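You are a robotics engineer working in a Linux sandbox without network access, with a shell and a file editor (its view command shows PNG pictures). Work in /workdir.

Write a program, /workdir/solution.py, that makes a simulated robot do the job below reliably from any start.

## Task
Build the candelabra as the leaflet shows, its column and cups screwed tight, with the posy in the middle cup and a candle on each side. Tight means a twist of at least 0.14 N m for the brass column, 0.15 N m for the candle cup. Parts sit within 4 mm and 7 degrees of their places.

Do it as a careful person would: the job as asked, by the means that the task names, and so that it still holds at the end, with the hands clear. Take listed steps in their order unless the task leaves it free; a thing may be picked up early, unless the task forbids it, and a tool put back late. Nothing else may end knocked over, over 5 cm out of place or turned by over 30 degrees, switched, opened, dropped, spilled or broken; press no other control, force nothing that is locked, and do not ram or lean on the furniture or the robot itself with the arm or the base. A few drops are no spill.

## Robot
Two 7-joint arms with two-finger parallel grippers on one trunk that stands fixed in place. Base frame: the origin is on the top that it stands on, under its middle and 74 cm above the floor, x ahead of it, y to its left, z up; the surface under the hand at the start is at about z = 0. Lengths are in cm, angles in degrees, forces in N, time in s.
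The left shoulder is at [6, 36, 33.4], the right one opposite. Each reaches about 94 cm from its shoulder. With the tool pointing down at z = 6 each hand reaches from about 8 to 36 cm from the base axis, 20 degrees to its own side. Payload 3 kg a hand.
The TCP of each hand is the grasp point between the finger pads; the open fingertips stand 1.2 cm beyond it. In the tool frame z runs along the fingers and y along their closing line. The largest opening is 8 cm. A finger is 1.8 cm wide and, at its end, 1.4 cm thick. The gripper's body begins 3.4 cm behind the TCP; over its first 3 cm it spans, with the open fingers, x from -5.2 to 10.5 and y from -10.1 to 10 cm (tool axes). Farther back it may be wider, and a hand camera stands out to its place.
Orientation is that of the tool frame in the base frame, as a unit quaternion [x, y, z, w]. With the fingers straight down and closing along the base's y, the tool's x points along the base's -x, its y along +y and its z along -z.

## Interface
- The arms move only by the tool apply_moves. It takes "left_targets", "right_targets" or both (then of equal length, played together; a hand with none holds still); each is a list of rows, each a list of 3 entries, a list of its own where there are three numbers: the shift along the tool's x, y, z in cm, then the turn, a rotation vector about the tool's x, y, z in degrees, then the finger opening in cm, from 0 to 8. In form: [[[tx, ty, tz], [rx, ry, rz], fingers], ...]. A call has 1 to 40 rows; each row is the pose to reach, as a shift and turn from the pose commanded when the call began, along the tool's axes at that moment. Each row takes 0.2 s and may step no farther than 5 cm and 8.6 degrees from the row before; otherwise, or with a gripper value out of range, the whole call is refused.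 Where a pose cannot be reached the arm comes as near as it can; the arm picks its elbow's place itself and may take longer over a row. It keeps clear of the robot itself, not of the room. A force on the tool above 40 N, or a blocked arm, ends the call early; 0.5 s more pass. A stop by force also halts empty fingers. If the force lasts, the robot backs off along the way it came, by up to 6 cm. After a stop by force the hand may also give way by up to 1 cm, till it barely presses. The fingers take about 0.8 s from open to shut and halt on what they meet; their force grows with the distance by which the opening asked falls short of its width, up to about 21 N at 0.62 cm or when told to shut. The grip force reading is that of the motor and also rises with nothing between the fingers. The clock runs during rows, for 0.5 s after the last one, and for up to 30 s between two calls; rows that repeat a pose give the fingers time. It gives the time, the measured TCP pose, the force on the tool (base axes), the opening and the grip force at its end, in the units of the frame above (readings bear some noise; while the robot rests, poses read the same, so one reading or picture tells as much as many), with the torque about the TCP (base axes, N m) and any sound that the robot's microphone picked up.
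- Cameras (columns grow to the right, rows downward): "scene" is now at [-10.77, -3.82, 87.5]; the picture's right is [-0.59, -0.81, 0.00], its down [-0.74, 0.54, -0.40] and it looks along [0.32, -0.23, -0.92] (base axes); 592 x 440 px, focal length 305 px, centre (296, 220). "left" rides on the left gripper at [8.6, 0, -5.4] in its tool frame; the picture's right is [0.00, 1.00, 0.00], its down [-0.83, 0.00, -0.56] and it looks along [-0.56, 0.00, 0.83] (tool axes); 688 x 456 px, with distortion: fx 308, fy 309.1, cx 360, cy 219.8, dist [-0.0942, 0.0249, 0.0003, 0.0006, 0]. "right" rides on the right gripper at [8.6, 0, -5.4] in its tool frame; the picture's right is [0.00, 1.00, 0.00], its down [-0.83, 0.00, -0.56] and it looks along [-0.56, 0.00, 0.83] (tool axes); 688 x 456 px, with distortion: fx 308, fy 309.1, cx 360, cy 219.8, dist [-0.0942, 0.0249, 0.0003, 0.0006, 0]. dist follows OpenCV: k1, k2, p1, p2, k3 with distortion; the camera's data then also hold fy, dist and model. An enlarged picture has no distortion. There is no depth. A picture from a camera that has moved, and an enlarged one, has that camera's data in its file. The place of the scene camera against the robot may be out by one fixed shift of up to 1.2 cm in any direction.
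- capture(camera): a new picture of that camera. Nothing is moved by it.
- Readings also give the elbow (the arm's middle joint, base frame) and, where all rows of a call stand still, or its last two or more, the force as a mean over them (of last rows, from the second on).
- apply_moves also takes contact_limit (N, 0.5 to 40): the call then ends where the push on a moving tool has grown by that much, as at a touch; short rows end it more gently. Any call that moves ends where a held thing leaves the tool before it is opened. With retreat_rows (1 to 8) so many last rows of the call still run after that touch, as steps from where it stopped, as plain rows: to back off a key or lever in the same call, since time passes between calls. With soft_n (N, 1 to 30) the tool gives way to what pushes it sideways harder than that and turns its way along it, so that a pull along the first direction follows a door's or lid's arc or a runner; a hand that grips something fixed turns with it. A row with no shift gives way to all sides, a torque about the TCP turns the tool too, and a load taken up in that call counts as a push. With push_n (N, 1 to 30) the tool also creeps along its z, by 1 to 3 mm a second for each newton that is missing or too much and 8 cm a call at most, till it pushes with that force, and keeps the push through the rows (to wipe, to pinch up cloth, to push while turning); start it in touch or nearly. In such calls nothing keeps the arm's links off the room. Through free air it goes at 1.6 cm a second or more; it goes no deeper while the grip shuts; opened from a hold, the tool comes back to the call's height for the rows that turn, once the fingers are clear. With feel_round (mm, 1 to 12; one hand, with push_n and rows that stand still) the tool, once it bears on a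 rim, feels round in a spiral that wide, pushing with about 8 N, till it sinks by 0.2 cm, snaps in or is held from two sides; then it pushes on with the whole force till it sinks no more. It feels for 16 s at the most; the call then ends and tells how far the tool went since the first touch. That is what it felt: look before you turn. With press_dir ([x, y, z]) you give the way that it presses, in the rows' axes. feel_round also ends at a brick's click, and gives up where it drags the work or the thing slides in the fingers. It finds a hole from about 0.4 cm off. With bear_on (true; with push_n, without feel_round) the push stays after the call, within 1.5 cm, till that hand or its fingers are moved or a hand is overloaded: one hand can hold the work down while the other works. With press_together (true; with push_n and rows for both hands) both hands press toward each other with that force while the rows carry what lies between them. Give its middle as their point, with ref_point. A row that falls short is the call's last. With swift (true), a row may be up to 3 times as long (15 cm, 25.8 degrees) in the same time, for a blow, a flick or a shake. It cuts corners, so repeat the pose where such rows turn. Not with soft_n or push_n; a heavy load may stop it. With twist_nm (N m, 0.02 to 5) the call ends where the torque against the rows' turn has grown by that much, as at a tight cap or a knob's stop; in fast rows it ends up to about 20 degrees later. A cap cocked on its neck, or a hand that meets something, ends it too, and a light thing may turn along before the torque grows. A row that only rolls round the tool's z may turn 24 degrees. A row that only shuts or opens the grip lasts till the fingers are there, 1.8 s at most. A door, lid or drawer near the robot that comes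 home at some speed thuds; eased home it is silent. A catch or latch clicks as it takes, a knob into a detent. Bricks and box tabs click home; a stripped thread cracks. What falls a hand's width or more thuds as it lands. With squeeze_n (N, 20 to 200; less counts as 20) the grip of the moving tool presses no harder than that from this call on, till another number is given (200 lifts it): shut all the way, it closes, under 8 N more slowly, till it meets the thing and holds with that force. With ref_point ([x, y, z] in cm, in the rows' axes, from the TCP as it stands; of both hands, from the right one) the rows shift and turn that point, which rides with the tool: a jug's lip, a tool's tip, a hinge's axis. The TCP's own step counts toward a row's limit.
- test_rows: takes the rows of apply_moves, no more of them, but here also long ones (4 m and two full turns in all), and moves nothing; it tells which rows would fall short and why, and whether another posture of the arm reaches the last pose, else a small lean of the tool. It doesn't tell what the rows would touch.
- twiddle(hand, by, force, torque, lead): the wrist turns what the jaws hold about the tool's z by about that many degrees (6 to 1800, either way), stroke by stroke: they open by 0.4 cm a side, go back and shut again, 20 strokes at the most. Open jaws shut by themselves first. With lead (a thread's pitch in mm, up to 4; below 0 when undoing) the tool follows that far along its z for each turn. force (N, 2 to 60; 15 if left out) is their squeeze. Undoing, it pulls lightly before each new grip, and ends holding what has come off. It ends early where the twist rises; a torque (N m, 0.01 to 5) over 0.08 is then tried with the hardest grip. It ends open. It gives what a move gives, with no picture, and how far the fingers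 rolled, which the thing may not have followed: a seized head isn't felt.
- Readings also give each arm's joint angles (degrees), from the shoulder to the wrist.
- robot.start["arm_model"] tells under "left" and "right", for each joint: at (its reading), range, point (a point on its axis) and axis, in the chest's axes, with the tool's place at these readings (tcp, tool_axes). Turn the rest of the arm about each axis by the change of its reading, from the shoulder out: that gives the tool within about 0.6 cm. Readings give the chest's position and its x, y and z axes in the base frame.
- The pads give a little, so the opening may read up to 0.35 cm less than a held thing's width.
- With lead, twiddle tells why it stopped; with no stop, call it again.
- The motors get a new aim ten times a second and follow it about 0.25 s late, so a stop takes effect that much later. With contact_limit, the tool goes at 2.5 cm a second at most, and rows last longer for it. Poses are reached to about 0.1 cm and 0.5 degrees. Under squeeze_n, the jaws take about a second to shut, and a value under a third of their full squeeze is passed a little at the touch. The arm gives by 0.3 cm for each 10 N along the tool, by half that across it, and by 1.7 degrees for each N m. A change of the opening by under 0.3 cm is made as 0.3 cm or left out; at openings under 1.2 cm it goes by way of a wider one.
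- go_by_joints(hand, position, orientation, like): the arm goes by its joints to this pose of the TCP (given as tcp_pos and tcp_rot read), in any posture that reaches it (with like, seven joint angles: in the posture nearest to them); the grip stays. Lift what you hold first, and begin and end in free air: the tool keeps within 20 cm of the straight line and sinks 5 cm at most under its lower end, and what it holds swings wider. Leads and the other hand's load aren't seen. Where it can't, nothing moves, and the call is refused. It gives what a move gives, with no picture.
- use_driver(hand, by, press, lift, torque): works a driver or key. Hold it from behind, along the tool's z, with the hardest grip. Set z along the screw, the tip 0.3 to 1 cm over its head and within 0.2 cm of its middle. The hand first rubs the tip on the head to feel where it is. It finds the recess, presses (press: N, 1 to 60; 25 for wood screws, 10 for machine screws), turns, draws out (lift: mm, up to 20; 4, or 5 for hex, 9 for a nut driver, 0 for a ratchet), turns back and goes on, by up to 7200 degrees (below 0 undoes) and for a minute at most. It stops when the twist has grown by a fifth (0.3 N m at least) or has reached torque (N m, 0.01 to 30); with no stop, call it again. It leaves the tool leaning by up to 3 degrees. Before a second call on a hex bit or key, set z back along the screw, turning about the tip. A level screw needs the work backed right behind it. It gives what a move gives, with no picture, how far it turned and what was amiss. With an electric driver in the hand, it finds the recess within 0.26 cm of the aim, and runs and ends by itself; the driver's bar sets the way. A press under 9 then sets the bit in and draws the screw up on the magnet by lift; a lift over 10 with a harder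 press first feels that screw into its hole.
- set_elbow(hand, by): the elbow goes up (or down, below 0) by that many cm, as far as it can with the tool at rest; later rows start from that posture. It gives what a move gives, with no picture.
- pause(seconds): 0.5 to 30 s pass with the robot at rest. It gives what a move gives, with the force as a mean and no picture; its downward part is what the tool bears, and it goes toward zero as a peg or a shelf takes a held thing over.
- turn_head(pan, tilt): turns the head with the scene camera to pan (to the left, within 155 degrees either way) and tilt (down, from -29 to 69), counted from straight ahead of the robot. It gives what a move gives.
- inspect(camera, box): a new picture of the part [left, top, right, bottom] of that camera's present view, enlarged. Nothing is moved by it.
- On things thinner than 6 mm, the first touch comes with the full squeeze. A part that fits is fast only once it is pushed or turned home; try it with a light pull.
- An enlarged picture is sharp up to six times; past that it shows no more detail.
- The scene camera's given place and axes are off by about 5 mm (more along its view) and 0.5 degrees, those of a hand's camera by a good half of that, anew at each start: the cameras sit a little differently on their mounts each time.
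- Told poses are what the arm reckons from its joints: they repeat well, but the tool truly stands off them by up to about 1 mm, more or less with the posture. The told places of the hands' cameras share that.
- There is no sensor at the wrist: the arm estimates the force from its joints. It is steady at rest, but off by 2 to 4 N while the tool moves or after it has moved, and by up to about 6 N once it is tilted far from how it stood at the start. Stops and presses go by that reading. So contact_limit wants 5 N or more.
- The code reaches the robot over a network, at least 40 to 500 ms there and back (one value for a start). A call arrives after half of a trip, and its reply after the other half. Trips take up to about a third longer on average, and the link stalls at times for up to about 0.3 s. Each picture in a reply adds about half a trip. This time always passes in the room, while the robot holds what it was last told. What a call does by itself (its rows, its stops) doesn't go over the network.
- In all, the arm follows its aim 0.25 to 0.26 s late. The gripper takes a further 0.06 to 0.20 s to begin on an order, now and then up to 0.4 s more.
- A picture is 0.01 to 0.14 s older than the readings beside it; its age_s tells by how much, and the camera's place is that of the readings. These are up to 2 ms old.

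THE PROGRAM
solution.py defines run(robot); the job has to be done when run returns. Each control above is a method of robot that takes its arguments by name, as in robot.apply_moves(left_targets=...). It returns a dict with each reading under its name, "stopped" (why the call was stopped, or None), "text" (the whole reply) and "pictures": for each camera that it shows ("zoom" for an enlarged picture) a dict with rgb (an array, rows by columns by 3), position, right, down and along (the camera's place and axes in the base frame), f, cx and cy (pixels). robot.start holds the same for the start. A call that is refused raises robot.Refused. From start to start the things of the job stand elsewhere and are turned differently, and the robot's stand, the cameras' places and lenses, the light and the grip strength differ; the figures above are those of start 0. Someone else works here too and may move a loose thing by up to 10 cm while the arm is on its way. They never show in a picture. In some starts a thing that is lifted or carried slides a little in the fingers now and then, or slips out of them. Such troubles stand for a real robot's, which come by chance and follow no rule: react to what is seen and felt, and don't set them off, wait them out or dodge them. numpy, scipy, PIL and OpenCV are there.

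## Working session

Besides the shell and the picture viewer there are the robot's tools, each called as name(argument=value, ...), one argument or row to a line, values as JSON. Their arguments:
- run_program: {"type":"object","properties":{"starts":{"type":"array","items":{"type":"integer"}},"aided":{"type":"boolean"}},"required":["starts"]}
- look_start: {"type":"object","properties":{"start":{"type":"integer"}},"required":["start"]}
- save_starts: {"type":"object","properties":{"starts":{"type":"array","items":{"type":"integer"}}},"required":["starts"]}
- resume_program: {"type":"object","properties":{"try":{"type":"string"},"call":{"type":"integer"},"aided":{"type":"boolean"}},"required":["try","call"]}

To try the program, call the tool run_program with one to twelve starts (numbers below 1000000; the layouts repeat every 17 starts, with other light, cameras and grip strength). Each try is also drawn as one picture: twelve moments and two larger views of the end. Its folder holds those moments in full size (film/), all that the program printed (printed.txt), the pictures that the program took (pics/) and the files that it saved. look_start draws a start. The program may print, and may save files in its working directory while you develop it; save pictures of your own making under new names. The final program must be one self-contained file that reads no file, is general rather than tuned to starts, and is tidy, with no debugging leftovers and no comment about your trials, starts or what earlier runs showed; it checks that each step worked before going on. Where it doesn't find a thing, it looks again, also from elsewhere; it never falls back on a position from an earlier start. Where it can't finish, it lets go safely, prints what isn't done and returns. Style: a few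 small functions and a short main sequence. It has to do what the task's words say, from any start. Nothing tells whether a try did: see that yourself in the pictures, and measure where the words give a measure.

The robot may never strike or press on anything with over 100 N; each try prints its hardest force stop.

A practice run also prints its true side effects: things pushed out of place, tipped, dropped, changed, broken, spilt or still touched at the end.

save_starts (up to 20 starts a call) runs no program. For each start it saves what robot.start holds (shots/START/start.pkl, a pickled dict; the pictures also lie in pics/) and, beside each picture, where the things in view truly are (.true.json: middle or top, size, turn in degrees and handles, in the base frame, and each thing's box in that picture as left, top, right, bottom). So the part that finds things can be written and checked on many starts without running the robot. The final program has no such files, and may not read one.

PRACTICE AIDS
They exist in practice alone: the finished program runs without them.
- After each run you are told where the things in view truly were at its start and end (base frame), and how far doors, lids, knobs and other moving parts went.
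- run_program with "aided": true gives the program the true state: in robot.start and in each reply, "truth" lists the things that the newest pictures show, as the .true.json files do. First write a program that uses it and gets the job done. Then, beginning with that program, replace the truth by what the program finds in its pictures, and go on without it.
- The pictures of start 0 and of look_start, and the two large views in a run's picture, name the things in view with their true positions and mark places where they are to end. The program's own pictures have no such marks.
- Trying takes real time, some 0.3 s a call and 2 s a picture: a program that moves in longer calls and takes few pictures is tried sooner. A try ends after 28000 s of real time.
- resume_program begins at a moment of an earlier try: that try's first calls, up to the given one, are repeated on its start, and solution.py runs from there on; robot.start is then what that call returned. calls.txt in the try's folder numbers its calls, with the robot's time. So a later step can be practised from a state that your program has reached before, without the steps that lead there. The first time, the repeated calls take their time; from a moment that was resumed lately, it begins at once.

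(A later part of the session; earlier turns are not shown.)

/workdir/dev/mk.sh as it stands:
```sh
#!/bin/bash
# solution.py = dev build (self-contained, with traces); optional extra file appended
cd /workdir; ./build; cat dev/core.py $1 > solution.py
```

```bash
cd /workdir && cat src/k_work.py src/z_main.py dev/hooks.py
```

```text
# ---------------------------------------------------------------- handling the parts

SUPPORTS = {COLUMN: FOOT, BRANCH: COLUMN, DISH: SEAT_TOP, CUP: DISH, CANDLE: CUP, POSY: CUP}
TIPS = {COLUMN: BOSS, CUP: STUD}  # what a screwed part is aimed at
ENTRIES = {FOOT: 0.0, COLUMN: 0.8, BRANCH: PEG, DISH: 0.95, CUP: 0.7, CANDLE: PEG, POSY: PEG}  # how deep they go on
RUNS = {COLUMN: 0.53, CUP: 0.4}  # how far their threads run
PRESSES = {COLUMN: 0.35, CUP: 0.03}  # pressed down, the foot holds still against the column's twist


def around(thing, margin):
    return np.vstack([thing.cloud + margin, thing.cloud - margin])


def about(pose, degrees):
    """A turn about the upright line through the pose's origin."""
    return shift(*pose[:3, 3]) @ turn('z', degrees) @ shift(*-pose[:3, 3])


def play_of(thing):
    """How far a part of the candelabra may be out: the branch is loose in the column, and so is all that it bears."""
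    return [0.3, 0.3, 0.3, 2, 2, 0] if thing.middle[2] > LEVELS[BRANCH] else [0.3, 0.3, 0.15, 0.3, 0.3, 0]


def sight(arm, thing):
    """The pose of a part of the candelabra from one picture."""
    picture = arm.picture(around(thing, 1.2))
    pose, quality = search(thing.shape, thing.pose, [picture], play_of(thing))
    share = colour_share(Thing(thing.shape, pose), [picture])
    trace('sight', thing.shape, thing.pose, pose, quality, share, [picture])
    if quality < 0.35 or share < 0.4:
        raise Failed(f'the {thing.shape.name} is not in its place')
    return pose


def travel(scene, arm, q):
    """Bring the arm to the posture, once the other one has made room."""
    rest(arm.other, scene.obstacles(), arm.chain.frames(q)[2][:3, 3])
    go(arm, q, scene.obstacles())


def ease_to(arm, pose):
    """Go gently to the pose; tells whether the tool got there."""
    arm.line(pose, pace=0.5, contact_limit=9)
    return norm(between(arm.measured, pose)[:3]) < 0.3


def look_again(arm, thing):
    """The pose of a loose thing, from close by. It may stand on another level, or lie the other way round."""
    picture, dip = arm.picture(around(thing, 1.5)), 1.5 * (thing.shape is POSY)
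    lying, spread = 45 < thing.tilt < 135, [0.3, 0.3, 0.06, dip, dip, 3]
    levels = [0.0] + [z for z in (-0.8, 0.8) if thing.shape in (DISH, CUP) and thing.cloud[:, 2].min() + z > -0.3]
    twins = [shift(z=z) @ about(shift(*thing.middle), way) @ thing.pose for z in levels for way in [0, 180][:1 + lying]]
    fits = [search(thing.shape, pose, [picture], spread) for pose in twins]
    pose, quality = max(fits, key=lambda fit: fit[1] + 0.05 * (fit is fits[0]))
    share = colour_share(Thing(thing.shape, pose), [picture])
    trace('look', thing.shape, thing.pose, pose, quality, share, [picture])
    if quality < 0.35 or share < 0.5:
        raise Failed(f'the {thing.shape.name} is not where it was seen')
    return pose


def take(scene, move):
    """Take the move's thing; tells whether it lay near enough to where the plan had it."""
    arm, thing, plan = move.arm, move.thing, move.take
    travel(scene, arm, plan.joints[2])
    arm.grip(plan.opening)
    before, thing.pose = thing.pose, look_again(arm, thing)
    poses = thing.pose @ inv(before) @ plan.poses
    if norm(between(plan.poses[0], poses[0])[3:]) > 15 or Space(arm, scene.obstacles()).hand_ease(poses).min() < 0:
        return False
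    arm.line(poses[2])
    if ease_to(arm, poses[0]):
        arm.grip(0, squeeze_n=200)
    trace('gap', arm.gap, move.grip.width)
    if not -0.8 < arm.gap - move.grip.width < 0.5:
        arm.grip(plan.opening)
        arm.line(poses[2])
        raise Failed(f'the {thing.shape.name} could not be gripped')
    arm.load, scene.held = Thing(thing.shape, inv(move.grip.pose)), move
    scene.loose.remove(thing)
    if arm.line(poses[3], pace=0.7):
        raise Failed(f'the {thing.shape.name} could not be lifted')
    return True


def see_load(arm):
    """Measure how the load sits in the fingers."""
    held = Thing(arm.load.shape, arm.pose @ arm.load.pose)
    picture = arm.picture(around(held, 1.0), past_load=False)
    pose, quality = search(held.shape, held.pose, [picture], [0.25, 0.02, 0.25, 0.5, 3, 0.5], arm.pose)
    trace('load', held.shape, held.pose, pose, quality, arm.gap, [picture])
    if arm.gap < 0.8:
        raise Failed(f'the {held.shape.name} was lost')
    if quality > 0.4:
        arm.load.pose = inv(arm.pose) @ pose


def best_view(scene, arm, pose, thing):
    """The tool's pose, near the given one, from which the thing shows best past the fingers and their load."""
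    steps = lattice(np.arange(-8, 9, 4.0), np.arange(-8, 9, 4.0))
    poses, space = shift(*steps.T) @ pose, Space(arm, scene.obstacles(), margin=0.3)
    q, miss = arm.chain.follow(np.tile(arm.joints, (len(poses), 1)), poses)
    view = arm.view(arm.lens, pose, arm.load)
    top = thing.cloud[thing.cloud[:, 2] > thing.cloud[:, 2].max() - 2]
    shown = view.shows(view.project(top - np.insert(steps, 2, 0, axis=1)[:, None]), 25).mean(1)
    halfway = space.hand_ease(shift(*steps.T / 2) @ pose)
    free = (np.minimum(space.ease(q), halfway) >= 1) & (miss < 0.1) | (norm(steps) == 0)
    return poses[np.argmax(np.where(free, shown.clip(0, 0.7) - 0.02 * norm(steps), -1))]


def find_place(scene, move):
    """Look, with the part in hand, at what it goes on; gives the pose that the part is to have there."""
    arm, (shape, x) = move.arm, move.step
    place = move.leave.poses[0] @ inv(move.grip.pose)
    if shape is FOOT:
        return place
    support, pictures = scene.place((SUPPORTS[shape], x)), []
    for roll in sorted({ROLLS.get(shape, 0), -ROLLS.get(shape, 0)}):
        arm.line(best_view(scene, arm, about(place, roll) @ move.leave.poses[3], support))
        pictures.append(arm.picture(around(support, 1.3)))
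    pose, quality = search(support.shape, support.pose, pictures, play_of(support))
    trace('support', support.shape, support.pose, pose, quality, 0, pictures)
    if quality < 0.42:
        raise Failed(f'the {support.shape.name} is not where it was seen')
    if shape in TIPS:
        before = pose  # DEV
        pose, quality = refine(TIPS[shape], pose, pictures, [0.07, 0.07, 0.04, 0, 0, 0], reach=0.25)
        trace('tip', (pose - before)[:3, 3], quality)
    top = (pose @ shift(z=TIPS.get(shape, support.shape).height))[:3, 3]
    scene.note(x, top)
    return shift(*top - ENTRIES[shape] * UP - place[:3, 3]) @ place


def lower(arm, place, entry, level):
    """Lower the load to a little under the level above its place; gives how far short of the level it stopped."""
    goal = shift(z=level) @ place @ inv(arm.load.pose)
    clear = entry - level + 0.5
    arm.line(shift(z=max(clear, arm.pose[2, 3] - goal[2, 3] - 1)) @ goal, pace=1.5)
    arm.line(shift(z=clear) @ goal, pace=1.0)
    for _ in range(2):
        arm.line(shift(z=-0.15 if level else -0.3) @ goal, pace=0.1, contact_limit=6)
        short = arm.measured[2, 3] - goal[2, 3]
        trace('lowered', short, arm.reading('wrist_force'), arm.rig.now['stopped'])
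        if short < 0.1:
            break
    return short


def feel_in(arm, place):
    """Feel round for the hole and push the load home; gives how high above the place it ends."""
    arm.play([np.zeros(6)] * 2, push_n=9, feel_round=4, press_dir=(-arm.aim[2, :3]).tolist())
    trace('felt', (arm.measured @ arm.load.pose - place)[:3, 3], arm.rig.now['stopped'])
    return (arm.measured @ arm.load.pose - place)[2, 3]


def slip_on(arm, place):
    """Put the load over its stud or into its socket; tells whether it went home."""
    entry = ENTRIES[arm.load.shape]
    short = lower(arm, place, entry, 0.0)
    if short > 0.35 and entry == PEG:
        short = feel_in(arm, place)
    return short < 0.35


def start_thread(arm, place):
    """Set the load on its stud with a first stroke; tells whether the stud is in it."""
    shape, shares = arm.load.shape, np.linspace(0, 1, 13)[1:]
    run, roll = RUNS[shape], ROLLS[shape]
    if lower(arm, place @ turn('z', roll), ENTRIES[shape], run) > 0.6:
        return False
    arm.through([shift(z=-0.06 * t) @ about(place, -2 * roll * t) @ arm.aim for t in shares])
    seat = shift(z=LEVELS[shape] - LEVELS[SUPPORTS[shape]])
    try:
        home = sight(arm, Thing(SUPPORTS[shape], place @ inv(seat))) @ seat
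    except Failed:
        home = place
    offset = (inv(home) @ arm.pose @ arm.load.pose)[:3, 3]
    trace('on stud', offset, (arm.pose @ arm.load.pose - place)[:3, 3])
    if offset[2] < (run + ENTRIES[shape]) / 2 + 0.03 and norm(offset[:2]) < 0.35:
        return True
    arm.through([about(place, 2 * roll * t) @ arm.aim for t in shares])
    return False


def stroke(arm, grip, part, degrees, **options):
    """Grip the part, turn it clockwise and let go; gives how far it turned and the twist that it took."""
    start = part.pose @ grip.pose
    back = between(arm.aim, start)
    roll = back * [0, 0, 0, 0, 0, 1]
    arm.play([*np.linspace(0, roll, 2 + int(abs(back[5]) / 23.5))[1:], (roll + back) / 2, back])
    arm.grip(0, squeeze_n=28)
    shares = (0.1, 0.3, 0.55, 0.8, 0.95, 1)
    arm.play([(0, 0, PRESSES[part.shape] * min(5 * t, 1), 0, 0, degrees * t) for t in shares], **options)
    turned, wound = between(start, arm.measured)[5], arm.reading('ft_torque')[2]
    force = arm.reading('wrist_force')  # DEV
    arm.grip(grip.width + 0.8)
    trace('stroke', round(turned), 'twist', wound - arm.reading('ft_torque')[2], 'F', force - arm.reading('wrist_force'),
          part.pose[:3, 3], round(part.tilt, 1))
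    return turned, wound - arm.reading('ft_torque')[2]


def screw(arm, grip, part):
    """Screw the part down in long strokes, and in short ones once it resists; tells whether it got tight."""
    whole, total, firm, short = 2 * ROLLS[part.shape], 0.0, 0, False
    for _ in range(45):
        near = total > 950
        turned, twist = stroke(arm, grip, part, 15 if short else whole, **{'twist_nm': 0.27} if near and not short else {})
        total, firm = total + turned, max(firm + (1 if near and twist > 0.18 else -1), 0)
        if firm == 3 or total > 2200:
            break
        short = firm > 0 or near and not short and turned < whole - 5
        part.pose = sight(arm, part)
    return firm == 3


def release(scene, arm, opening):
    arm.grip(opening)
    arm.load = scene.held = None


def let_go(scene, arm, opening):
    """Open the fingers and draw them back."""
    release(scene, arm, opening)
    arm.line(arm.aim @ shift(z=-HOVER), pace=1.5)


def put_down(scene, move):
    """Put the load on the bare top."""
    arm, shape = move.arm, move.thing.shape
    thing = Thing(shape, shift(z=-0.3) @ move.leave.poses[0] @ inv(move.grip.pose))
    see_load(arm)
    if lower(arm, thing.pose, 0.0, 0.0) > 0.8:
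        arm.line(move.leave.poses[3])
        raise Failed(f'the {shape.name} could not be put down')
    let_go(scene, arm, move.leave.opening)
    scene.loose.append(Thing(shape, shift(*thing.middle[:2])) if thing.tilt < 20 else thing)


def steady(scene, arm, cup, plan):
    """Put the fingers loosely round an outer cup, so that the branch can't turn."""
    arm.grip(plan.opening)
    go(arm, plan.joints[2], scene.obstacles())
    poses = shift(*Thing(CUP, sight(arm, cup)).middle - cup.middle) @ plan.poses
    arm.line(poses[2])
    if not ease_to(arm, poses[0]):
        raise Failed('the branch could not be steadied')
    arm.grip(3.15)


def set_on(scene, move):
    """Bring the load to its place, in up to three attempts; gives the place."""
    arm, shape = move.arm, move.step[0]
    for _ in range(3):
        place = find_place(scene, move)
        see_load(arm)
        if (start_thread if shape in RUNS else slip_on)(arm, place):
            return place
        arm.line(shift(z=ENTRIES[shape] + 1) @ arm.aim, pace=0.5)
        arm.line(move.leave.poses[3])
    raise Failed(f'the {shape.name} does not go into its place')


def fit(scene, move):
    """Make the load a part of the candelabra."""
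    arm, step = move.arm, move.step
    if move.leave.steadying:
        steady(scene, arm.other, *move.leave.steadying)
    part = Thing(step[0], set_on(scene, move))
    if part.shape in RUNS:
        release(scene, arm, move.grip.width + 0.8)
        part.pose = shift(z=RUNS[part.shape] / 2) @ part.pose @ turn('z', ROLLS[part.shape])
        part.pose = sight(arm, part)
        scene.slack += (step,)
    scene.built = [*scene.built, step]
    if part.shape in RUNS and screw(arm, move.grip, part):
        scene.slack = scene.slack[:-1]
    let_go(scene, arm, move.leave.opening)
    if move.leave.steadying:
        let_go(scene, arm.other, move.leave.opening)
    scene.note(step[1], sight(arm, part)[:3, 3])


def carry_out(scene, move):
    trace('move', move)
    if scene.held or take(scene, move):
        travel(scene, move.arm, move.leave.joints[3])
        (fit if move.step else put_down)(scene, move)


# ---------------------------------------------------------------- the job

def wake(rig):
    """Raise the hands, calibrate their cameras and bring the arms to rest."""
    for arm in rig.arms:
        arm.line(shift(z=max(42 - arm.aim[2, 3], 0)) @ arm.aim)
        arm.calibrate()
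    for arm in sorted(rig.arms, key=lambda arm: arm.side * arm.aim[1, 3]):
        rest(arm, UNSEEN)


def withdraw(scene):
    """Forget a load that is no longer in the fingers, and bring both arms to rest."""
    for arm in sorted(scene.rig.arms, key=lambda arm: arm.aim[2, 3]):
        if arm.load and arm.gap < 0.8:
            arm.load = scene.held = None
        if not arm.load:
            arm.grip(max(arm.gap, 4))
        if scene.clutter is not None:
            rest(arm, scene.obstacles())


def take_stock(scene, setbacks):
    """Look over the top. As long as nothing is built on the foot, its site is chosen anew if it has moved."""
    before = scene.site
    withdraw(scene)
    survey(scene, 50 - 3 * (setbacks % 3))
    if len(scene.built) == 1 and norm(before[:3, 3] - scene.site[:3, 3]) > 2:
        scene.loose, scene.built = [*scene.loose, scene.place(STEPS[0])], []
    if not scene.built and not (scene.held and scene.held.thing.shape is FOOT):
        choose_site(scene)


def build(scene, known=False):
    """Plan and make one move after another; after each setback and at the end, look over the top anew."""
    setbacks = 0
    for _ in range(45):
        move, built = None, len(scene.built)
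        try:
            if not known or not scene.due:
                take_stock(scene, setbacks)
            if not scene.due:
                return
            known = True
            checkpoint(scene)  # DEV
            move = next_move(scene)
            carry_out(scene, move)
        except Failed as why:
            print('Setback:', why)
            setbacks, known = setbacks + 1, False
            scene.misses += ((move.arm, move.grip),) if move else ()
        if len(scene.built) > built:
            scene.misses = ()
        if setbacks > MOST:
            return


def finish(scene):
    """Put down what is still in a hand, bring the arms to rest and tell what is not done."""
    try:
        if scene.held and scene.held.arm.gap > 0.8:
            carry_out(scene, lay_aside(scene))
        withdraw(scene)
    except Failed as why:
        print('The hands could not be cleared:', why)
    faults = [f'a {shape.name} is not in place' for shape, _ in scene.due]
    faults += [f'a {shape.name} was not felt to get tight' for shape, _ in scene.slack]
    print('Not done: ' + '; '.join(faults) if faults else 'The candelabra is built.')


def run(robot):
    scene = Scene(Rig(robot))
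    wake(scene.rig)
    build(scene)
    finish(scene)
# development hooks; pasted after the sources in dev/core.py
import pickle as _pk, time as _time
np.set_printoptions(precision=2,suppress=True,linewidth=170)
MOST=5
import builtins as _b,os as _os
def print(*w,**k):
    if __name__=='core': return _b.print(*w,**k)
    with open('trace.txt','a') as f: _b.print(*w,file=f)
    if w and str(w[0]).startswith(('Setback','Not done','The ')): _b.print(' '.join(map(str,w))[:90])
_S=dict(t=0,n=0,rig=None,truth=None,cp=0)
def log_call(control,arguments,reply):
    _S['t']=reply.get('t',_S['t']); _S['n']+=1
    if reply.get('truth') is not None and control in('capture','inspect'): _S['truth']=reply['truth']
    for l in reply['text'].split('\n'):
        if 'sound' in l or 'heard' in l or 'short' in l: print('      >>',control,l[:200])
_N={'foot':'candelabra foot','branch':'candelabra branch','seat':'candelabra branch','dish':'drip dish','candle':'short dinner candle','posy':'taped posy','column':'brass column','cup':'candle cup'}
def _draw(pic,shape,pose):
    im=pic.rgb[...,::-1].astype(np.uint8).copy(); im[pic.covered>0]=im[pic.covered>0]*.6
    p,n=edges_of(shape,pose,pic)
    for u in pic.project(p): cv2.circle(im,tuple(int(v) for v in u*16),20,(255,0,255),-1,cv2.LINE_AA,4)
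    return im
def _g(g): return 'lean %.0f z%.1f'%(np.degrees(np.arctan2(g.pose[2,0],-g.pose[2,2])),g.pads[2,3])
def trace(*w):
    head='[%5.0f]'%_S['t']
    if len(w)==7 and isinstance(w[1],Shape):
        tag,shape,before,pose,q,extra,pics=w
        th=Thing(shape,pose); d=th.middle-Thing(shape,before).middle
        tr=[np.array(t['centre']) for t in _S['truth'] or [] if t['name']==_N.get(shape.name) and shape.name!='seat']
        e=min((th.middle-c for c in tr),key=norm) if tr else None
        name='f%04d_%s_%s.jpg'%(_S['t'],tag,shape.name)
        quiet=tag=='sight' and q>.5 and _S.get('last')=='stroke'
        if quiet: return
        cv2.imwrite(name,np.hstack([_draw(p,shape,pose) for p in pics]))
        print(head,' ',tag,shape.name,th.middle,'moved',d,'%.1fdeg'%angle(before[:3,2],pose[:3,2]),'q %.2f x %.2f'%(q,extra),'' if e is None else 'err %s'%e)
    elif w[0]=='move':
        _S['last']='move'; m=w[1]; print(head,'MOVE',m.thing.shape.name,m.thing.middle.round(1),m.arm.name,_g(m.grip),'->',m.step[1] if m.step else ('station',m.leave.poses[0][:3,3].round(1)),'cost %.1f'%m.cost,'cpu %.0f'%_time.process_time())
    else: _S['last']=w[0]; print(head,' ',*[round(float(x),2) if isinstance(x,float) else x for x in w])
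_SH={s.name:s for s in KIT+STANDS}
def checkpoint(scene):
    if scene.clutter is None or scene.held: return
    f=lambda L:[(t.shape.name,t.pose) for t in L]
    _pk.dump(dict(t=_S['t'],clutter=scene.clutter,stands=f(scene.stands),loose=f(scene.loose),built=[STEPS.index(s) for s in scene.built],site=scene.site,
        arms=[(a.mount,a.cast,a.aim,a.opening,{k:v for k,v in a.lens.items()}) for a in scene.rig.arms]),open('state_%07.1f.pkl'%_S['t'],'wb'))
def restored(robot,path):
    d=_pk.load(open(path,'rb')); robot.start.setdefault('pictures',{})
    for n,a in zip(('left','right'),d['arms']): robot.start['pictures'].setdefault(n,a[4])
    rig=Rig(robot)
    for a,s in zip(rig.arms,d['arms']): a.mount,a.cast,a.aim,a.opening,a.lens=s
    f=lambda L:[Thing(_SH[n],p) for n,p in L]
    return Scene(rig,d['clutter'],f(d['stands']),f(d['loose']),[STEPS[i] for i in d['built']],d['site'])
def dump_survey(pictures):
    _pk.dump([dict(rgb=cv2.imencode('.png',p.rgb.astype(np.uint8))[1],covered=np.packbits(p.covered>0),pose=p.pose,f=p.focal,c=p.middle,dist=p.dist,
        cast=(np.log(cv2.GaussianBlur(p.rgb,(0,0),.6)[0,0]+6)@[1,-1,0]-p.red[0,0],np.log(cv2.GaussianBlur(p.rgb,(0,0),.6)[0,0]+6)@[0,1,-1]-p.yellow[0,0])) for p in pictures],open('survey_%04d.pkl'%_S['t'],'wb'))
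def load_survey(path):
    out=[]
    for d in _pk.load(open(path,'rb')):
        p=Picture(dict(rgb=cv2.imdecode(d['rgb'],1),f=d['f'][0],fy=d['f'][1],cx=d['c'][0],cy=d['c'][1],dist=d['dist']),d['pose'],d['cast'])
        p.covered=np.unpackbits(d['covered'])[:p.covered.size].reshape(p.covered.shape); out.append(p)
    return out
_trace=trace
def trace(*w):
    _trace(*[x.split(';')[0].replace('stopped in ','').replace('the force on the tool changed by as much as was asked','touch')[:140] if isinstance(x,str) else x for x in w])
```

```bash
cd /workdir && dev/mk.sh && python3 -c "import ast;ast.parse(open('solution.py').read())"
```

```text
(no output)
```

run_program(
  starts=[12,13,7,0,9,3],
  aided=true,
)

```text
start 12: the program ran to its end; ended at 1388 s after 995 calls; force stops 0; side effects: none; picture: runs/035_start12/film.png
truly, at the start (base frame, cm): candelabra foot middle [22.2, -3.1, 1.7], turned 96.0 degrees; candelabra branch middle [41.0, -11.8, 3.5], turned -82.0 degrees; drip dish middle [23.8, 26.4, 2.2], turned 94.0 degrees; drip dish middle [30.8, 26.8, 2.2], turned 94.0 degrees; drip dish middle [37.8, 27.2, 2.2], turned 94.0 degrees; short dinner candle middle [19.9, -19.1, 7.1], turned 79.0 degrees; short dinner candle middle [26.6, -20.5, 7.1], turned 79.0 degrees; taped posy middle [21.4, -36.0, 1.9], turned -89.0 degrees; brass column middle [11.5, 10.8, 1.4], turned 176.0 degrees; candle cup middle [24.3, 19.6, 2.5], turned 94.0 degrees; candle cup middle [28.4, 8.0, 1.7], turned -180.0 degrees; candle cup middle [38.2, 20.5, 2.5], turned 94.0 degrees; candelabra leaflet middle [57.3, -12.7, 13.3], turned -88.0 degrees; white rose middle [31.8, 36.0, 8.9], turned 90.0 degrees; red ranunculus middle [35.4, 42.0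, 8.7], turned 90.0 degrees; purple rose middle [28.3, 42.0, 8.9], turned 90.0 degrees
truly, at the end (base frame, cm): candelabra foot middle [22.1, -3.1, 1.7], turned 99.0 degrees; candelabra branch middle [22.1, -3.1, 11.0], turned -90.0 degrees; drip dish middle [22.2, -3.0, 14.0], turned 127.0 degrees; drip dish middle [22.0, 5.7, 14.0], turned 171.0 degrees; drip dish middle [22.2, -12.0, 14.0], turned 95.0 degrees; short dinner candle middle [22.1, 5.7, 21.1], turned 115.0 degrees; short dinner candle middle [22.2, -11.8, 21.1], turned 49.0 degrees; taped posy middle [22.2, -3.1, 19.6], turned -51.0 degrees; brass column middle [22.1, -3.1, 6.1], turned 33.0 degrees; candle cup middle [22.2, -11.9, 15.5], turned 9.0 degrees; candle cup middle [22.1, 5.7, 15.5], turned -105.0 degrees; candle cup middle [22.1, -3.1, 15.5], turned 1.0 degrees; yellow ranunculus middle [21.4, 42.0, 8.6], turned 90.0 degrees
Setback: the cup is not where it was seen
The candelabra is built.

start 13: the program ran to its end; ended at 1658 s after 1102 calls; force stops 0; side effects: cb candle1 is still touched; picture: runs/035_start13/film.png
truly, at the start (base frame, cm): candelabra foot middle [24.8, -2.1, 1.7], turned -92.0 degrees; candelabra branch middle [41.5, 0.9, 1.3], turned -91.0 degrees; drip dish middle [21.7, 32.5, 2.2], turned 90.0 degrees; drip dish middle [28.7, 32.5, 2.2], turned 90.0 degrees; drip dish middle [35.7, 32.5, 2.2], turned 90.0 degrees; short dinner candle middle [31.0, -20.3, 7.1], turned 100.0 degrees; short dinner candle middle [37.7, -19.1, 7.1], turned 100.0 degrees; taped posy middle [6.0, -17.1, 1.9], turned -154.0 degrees; brass column middle [23.7, 13.7, 1.4], turned 107.0 degrees; candle cup middle [7.3, 22.2, 1.7], turned 167.0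 degrees; candle cup middle [34.8, 16.7, 1.7], turned -98.0 degrees; candle cup middle [39.8, 21.9, 1.7], turned 30.0 degrees; white rose middle [31.8, 46.0, 8.9], turned 90.0 degrees; red ranunculus middle [35.4, 52.0, 8.7], turned 90.0 degrees; candelabra leaflet middle [54.4, -1.2, 13.3], turned -91.0 degrees; purple rose middle [28.3, 52.0, 8.9], turned 90.0 degrees
truly, at the end (base frame, cm): candelabra foot middle [27.4, -1.2, 1.7], turned -152.0 degrees; candelabra branch middle [27.4, -1.2, 11.0], turned 16.0 degrees; drip dish middle [35.8, 1.1, 14.1], turned 106.0 degrees; drip dish middle [19.0, -3.6, 14.1], turned 74.0 degrees; drip dish middle [27.3, -1.2, 14.1], turned 49.0 degrees; short dinner candle middle [19.0, -3.7, 21.2], turned 134.0 degrees; short dinner candle middle [13.1, 2.3, 1.6], turned -105.0 degrees; taped posy middle [27.4, -1.2, 19.6], turned 66.0 degrees; brass column middle [27.4, -1.2, 6.2], turned 133.0 degrees; candle cup middle [27.4, -1.2, 15.5], turned -61.0 degrees; candle cup middle [35.8, 1.2, 15.5], turned -57.0 degrees; candle cup middle [18.9, -3.7, 15.5], turned -82.0 degrees; branch holder middle [35.9, 2.7, 1.5], turned -89.0 degrees; candle holder block middle [31.5, -19.1, 1.5], turned -75.0 degrees; parts board middle [28.7, 29.5, 0.8], turned -90.0 degrees; candelabra leaflet middle [54.4, -1.2, 13.3], turned -91.0 degrees
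truly, parts that move: brown carton left bottom flap turns from 90 (shut) to 0 (open) degrees: 0 at the start, 0 to 0 on the way, 0 at the end; brown carton left wall turns from 90 (shut) to 0 (open) degrees: 2 at the start, 2 to 2 on the way, 2 at the end; brown carton left top flap turns from 90 (shut) to 0 (open) degrees: 0 at the start, 0 to 0 on the way, 0 at the end
Setback: the cup is not in its place
Setback: the cup is not in its place
Setback: the cup is not where it was seen
Setback: the candle is not in its place
Setback: no clear way for the left arm
Setback: no clear way for the left arm
The hands could not be cleared: no clear way for the left arm
Not done: a candle is not in place; a cup was not felt to get tight; a cup was not felt to

start 7: the program ran to its end; ended at 1771 s after 1048 calls; force stops 0; side effects: none; picture: runs/035_start7/film.png
truly, at the start (base frame, cm): candelabra foot middle [24.3, 0.5, 1.7], turned 170.0 degrees; candelabra branch middle [31.0, 14.0, 3.5], turned -159.0 degrees; drip dish middle [25.5, 35.7, 2.2], turned 69.0 degrees; drip dish middle [32.1, 33.2, 2.2], turned 69.0 degrees; drip dish middle [38.6, 30.7, 2.2], turned 69.0 degrees; short dinner candle middle [16.5, -11.7, 7.1], turned 93.0 degrees; short dinner candle middle [23.3, -11.4, 7.1], turned 93.0 degrees; taped posy middle [5.8, -12.8, 4.7], turned -106.0 degrees; brass column middle [11.3, -2.3, 1.4], turned 112.0 degrees; candle cup middle [3.9, 19.9, 1.7], turned 119.0 degrees; candle cup middle [29.6, 26.8, 2.5], turned 69.0 degrees; candle cup middle [36.2, 24.3, 2.5], turned 69.0 degrees; candelabra leaflet middle [56.2, 12.0, 13.3], turned -88.0 degrees; red ranunculus middle [35.4, 52.0, 8.7], turned 90.0 degrees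; white rose middle [31.8, 46.0, 8.9], turned 90.0 degrees; purple rose middle [28.3, 52.0, 8.9], turned 90.0 degrees
truly, at the end (base frame, cm): candelabra foot middle [24.4, 1.9, 1.7], turned 153.0 degrees; candelabra branch middle [24.4, 1.9, 11.0], turned -79.0 degrees; drip dish middle [22.7, 10.5, 14.0], turned 104.0 degrees; drip dish middle [26.0, -6.6, 14.0], turned 19.0 degrees; drip dish middle [24.5, 1.9, 14.0], turned 22.0 degrees; short dinner candle middle [16.5, -11.7, 7.1], turned 93.0 degrees; short dinner candle middle [23.3, -11.4, 7.1], turned 93.0 degrees; taped posy middle [5.8, -12.7, 4.7], turned -103.0 degrees; brass column middle [24.4, 1.9, 6.1], turned 74.0 degrees; candle cup middle [24.4, 1.9, 15.5], turned 144.0 degrees; candle cup middle [26.0, -6.7, 15.5], turned 6.0 degrees; candle cup middle [22.8, 10.6, 15.5], turned 119.0 degrees; candle holder block middle [16.5, -11.7, 1.5], turned -87.0 degrees; branch holder middle [36.2, 6.0, 1.5], turned -90.0 degrees
truly, parts that move: brown carton left wall turns from 90 (shut) to 0 (open) degrees: 2 at the start, 2 to 2 on the way, 2 at the end
Setback: the dish is not where it was seen
Setback: the posy could not be gripped
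Setback: no clear way for the left arm
Setback: the right arm was held up on its way: stopped in row 5 (right hand): the arm was 
Setback: the posy could not be gripped
Setback: no clear way for the left arm
The hands could not be cleared: no clear way for the left arm
Not done: a posy is not in place; a candle is not in place; a candle is not in place

start 0: the program ran to its end; ended at 2291 s after 1146 calls; force stops 0; side effects: tv leaflet was pushed out of place; picture: runs/035_start0/film.png
truly, at the start (base frame, cm): candelabra foot middle [24.1, -22.4, 1.7], turned 97.0 degrees; candelabra branch middle [28.1, -38.1, 3.5], turned 5.0 degrees; drip dish middle [10.9, -0.1, 2.2], turned 101.0 degrees; drip dish middle [17.8, 1.2, 2.2], turned 101.0 degrees; drip dish middle [24.7, 2.6, 2.2], turned 101.0 degrees; short dinner candle middle [24.7, -48.6, 7.1], turned 114.0 degrees; short dinner candle middle [31.0, -45.9, 7.1], turned 114.0 degrees; brass column middle [12.5, -16.3, 1.4], turned -42.0 degrees; candle cup middle [12.3, -6.8, 2.5], turned 101.0 degrees; candle cup middle [34.0, -11.7, 1.7], turned -47.0 degrees; candle cup middle [26.0, -4.1, 2.5], turned 101.0 degrees; candelabra leaflet middle [51.9, -32.8, 13.3], turned -93.0 degrees; candle holder block middle [24.7, -48.6, 1.5], turned -66.0 degrees; branch holder middle [36.2, -24.0, 1.5], turned -90.0 degrees; white rose middle [31.8, 16.0, 8.9], turned 90.0 degrees; red ranunculus middle [35.3, 22.0, 8.7], turned 90.0 degrees
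truly, at the end (base frame, cm): candelabra foot middle [43.0, 2.5, 1.7], turned 131.0 degrees; candelabra branch middle [43.0, 2.5, 11.0], turned 30.0 degrees; drip dish middle [50.6, 6.7, 14.0], turned -155.0 degrees; drip dish middle [35.4, -2.0, 14.0], turned 146.0 degrees; drip dish middle [43.1, 2.4, 14.0], turned 147.0 degrees; short dinner candle middle [50.7, 6.8, 21.1], turned -108.0 degrees; short dinner candle middle [35.4, -1.9, 21.1], turned -142.0 degrees; taped posy middle [43.1, 2.5, 19.6], turned 28.0 degrees; brass column middle [43.0, 2.5, 6.1], turned 163.0 degrees; candle cup middle [50.7, 6.8, 15.5], turned 120.0 degrees; candle cup middle [43.0, 2.5, 15.5], turned -97.0 degrees; candle cup middle [35.4, -1.9, 15.5], turned -11.0 degrees
Setback: no clear way for the left arm
Setback: no clear way for the left arm
Setback: the right arm was held up on its way: out of reach
The candelabra is built.

start 9: the program ran to its end; ended at 681 s after 317 calls; force stops 1, the hardest at 40 N; side effects: none; picture: runs/035_start9/film.png
truly, at the start (base frame, cm): candelabra foot middle [23.1, 10.2, 1.7], turned 106.0 degrees; candelabra branch middle [36.0, 1.2, 4.4], turned -107.0 degrees; drip dish middle [22.6, 30.9, 2.2], turned 88.0 degrees; drip dish middle [29.6, 30.6, 2.2], turned 88.0 degrees; drip dish middle [36.5, 30.4, 2.2], turned 88.0 degrees; short dinner candle middle [17.9, -16.2, 7.1], turned 98.0 degrees; short dinner candle middle [24.7, -15.2, 7.1], turned 98.0 degrees; taped posy middle [26.0, -29.6, 1.9], turned -131.0 degrees; brass column middle [8.0, 0.3, 1.4], turned 97.0 degrees; candle cup middle [15.7, 23.5, 1.4], turned 92.0 degrees; candle cup middle [29.3, 23.8, 2.5], turned 88.0 degrees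; candle cup middle [36.3, 23.6, 2.5], turned 88.0 degrees; red ranunculus middle [35.3, 52.0, 8.7], turned 90.0 degrees; white rose middle [31.8, 46.0, 8.9], turned 90.0 degrees; purple rose middle [28.3, 52.0, 8.9], turned 90.0 degrees; candelabra leaflet middle [56.4, 11.9, 13.3], turned -88.0 degrees
truly, at the end (base frame, cm): candelabra foot middle [26.5, 1.4, 1.7], turned -14.0 degrees; candelabra branch middle [36.0, 1.2, 4.4], turned -107.0 degrees; drip dish middle [22.6, 30.9, 2.2], turned 88.0 degrees; drip dish middle [29.6, 30.6, 2.2], turned 88.0 degrees; drip dish middle [36.5, 30.4, 2.2], turned 88.0 degrees; short dinner candle middle [17.9, -16.2, 7.1], turned 98.0 degrees; short dinner candle middle [24.7, -15.2, 7.1], turned 98.0 degrees; taped posy middle [26.0, -29.6, 1.9], turned -131.0 degrees; brass column middle [8.0, 0.3, 1.4], turned 97.0 degrees; candle cup middle [15.7, 23.5, 1.4], turned 92.0 degrees; candle cup middle [29.3, 23.8, 2.5], turned 88.0 degrees; candle cup middle [36.3, 23.6, 2.5], turned 88.0 degrees; yellow ranunculus middle [21.3, 52.0, 8.6], turned 90.0 degrees; purple rose middle [28.3, 52.0, 8.9], turned 90.0 degrees; pink dahlia middle [24.8, 46.0, 8.6], turned 90.0 degrees
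truly, parts that move: brown carton left top flap turns from 90 (shut) to 0 (open) degrees: 0 at the start, 0 to 0 on the way, 0 at the end; brown carton left wall turns from 90 (shut) to 0 (open) degrees: 2 at the start, 2 to 2 on the way, 2 at the end; brown carton left bottom flap turns from 90 (shut) to 0 (open) degrees: 0 at the start, 0 to 0 on the way, 0 at the end
Setback: no way to bring a column to its place
Setback: no way to bring a column to its place
Setback: no way to bring a column to its place
Setback: no way to bring a column to its place
Setback: no way to bring a column to its place
Setback: no way to bring a column to its place
Not done: a column is not in place; a branch is not in place; a dish is not in place; a di

start 3: the program ran to its end; ended at 1699 s after 1019 calls; force stops 1, the hardest at 40 N; side effects: none; picture: runs/035_start3/film.png
truly, at the start (base frame, cm): candelabra foot middle [15.9, -13.1, 1.7], turned -172.0 degrees; candelabra branch middle [32.2, -4.9, 4.4], turned -79.0 degrees; drip dish middle [18.3, 26.9, 2.2], turned 78.0 degrees; drip dish middle [25.1, 25.4, 2.2], turned 78.0 degrees; drip dish middle [32.0, 24.0, 2.2], turned 78.0 degrees; short dinner candle middle [32.5, -29.6, 7.1], turned 120.0 degrees; short dinner candle middle [38.4, -26.2, 7.1], turned 120.0 degrees; taped posy middle [3.7, -19.7, 1.9], turned -86.0 degrees; brass column middle [17.2, 0.5, 1.4], turned -179.0 degrees; candle cup middle [16.9, 20.2, 2.5], turned 78.0 degrees; candle cup middle [21.0, 10.0, 1.7], turned -165.0 degrees; candle cup middle [30.6, 17.3, 2.5], turned 78.0 degrees; candelabra leaflet middle [51.5, 3.9, 13.3], turned -93.0 degrees; white rose middle [31.8, 36.0, 8.9], turned 90.0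 degrees; red ranunculus middle [35.4, 42.0, 8.7], turned 90.0 degrees; candle holder block middle [32.5, -29.6, 1.5], turned -60.0 degrees
truly, at the end (base frame, cm): candelabra foot middle [21.1, -7.1, 1.7], turned -119.0 degrees; candelabra branch middle [21.2, -7.1, 11.0], turned 139.0 degrees; drip dish middle [27.8, -12.8, 14.0], turned 127.0 degrees; drip dish middle [14.5, -1.4, 14.0], turned 81.0 degrees; drip dish middle [21.2, -7.2, 14.0], turned 69.0 degrees; short dinner candle middle [32.5, -29.6, 7.1], turned 120.0 degrees; short dinner candle middle [38.4, -26.2, 7.1], turned 120.0 degrees; taped posy middle [3.7, -19.7, 1.9], turned -86.0 degrees; brass column middle [21.1, -7.1, 6.1], turned -147.0 degrees; candle cup middle [21.2, -7.1, 15.5], turned 149.0 degrees; candle cup middle [27.8, -12.9, 15.5], turned 174.0 degrees; candle cup middle [14.5, -1.4, 15.5], turned 15.0 degrees; yellow ranunculus middle [21.4, 42.0, 8.6], turned 90.0 degrees
Setback: no clear way for the right arm
Setback: no clear way for the right arm
Setback: no clear way for the right arm
Setback: no clear way for the right arm
Setback: no clear way for the right arm
Setback: no clear way for the right arm
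Not done: a posy is not in place; a candle is not in place; a candle is not in place
```

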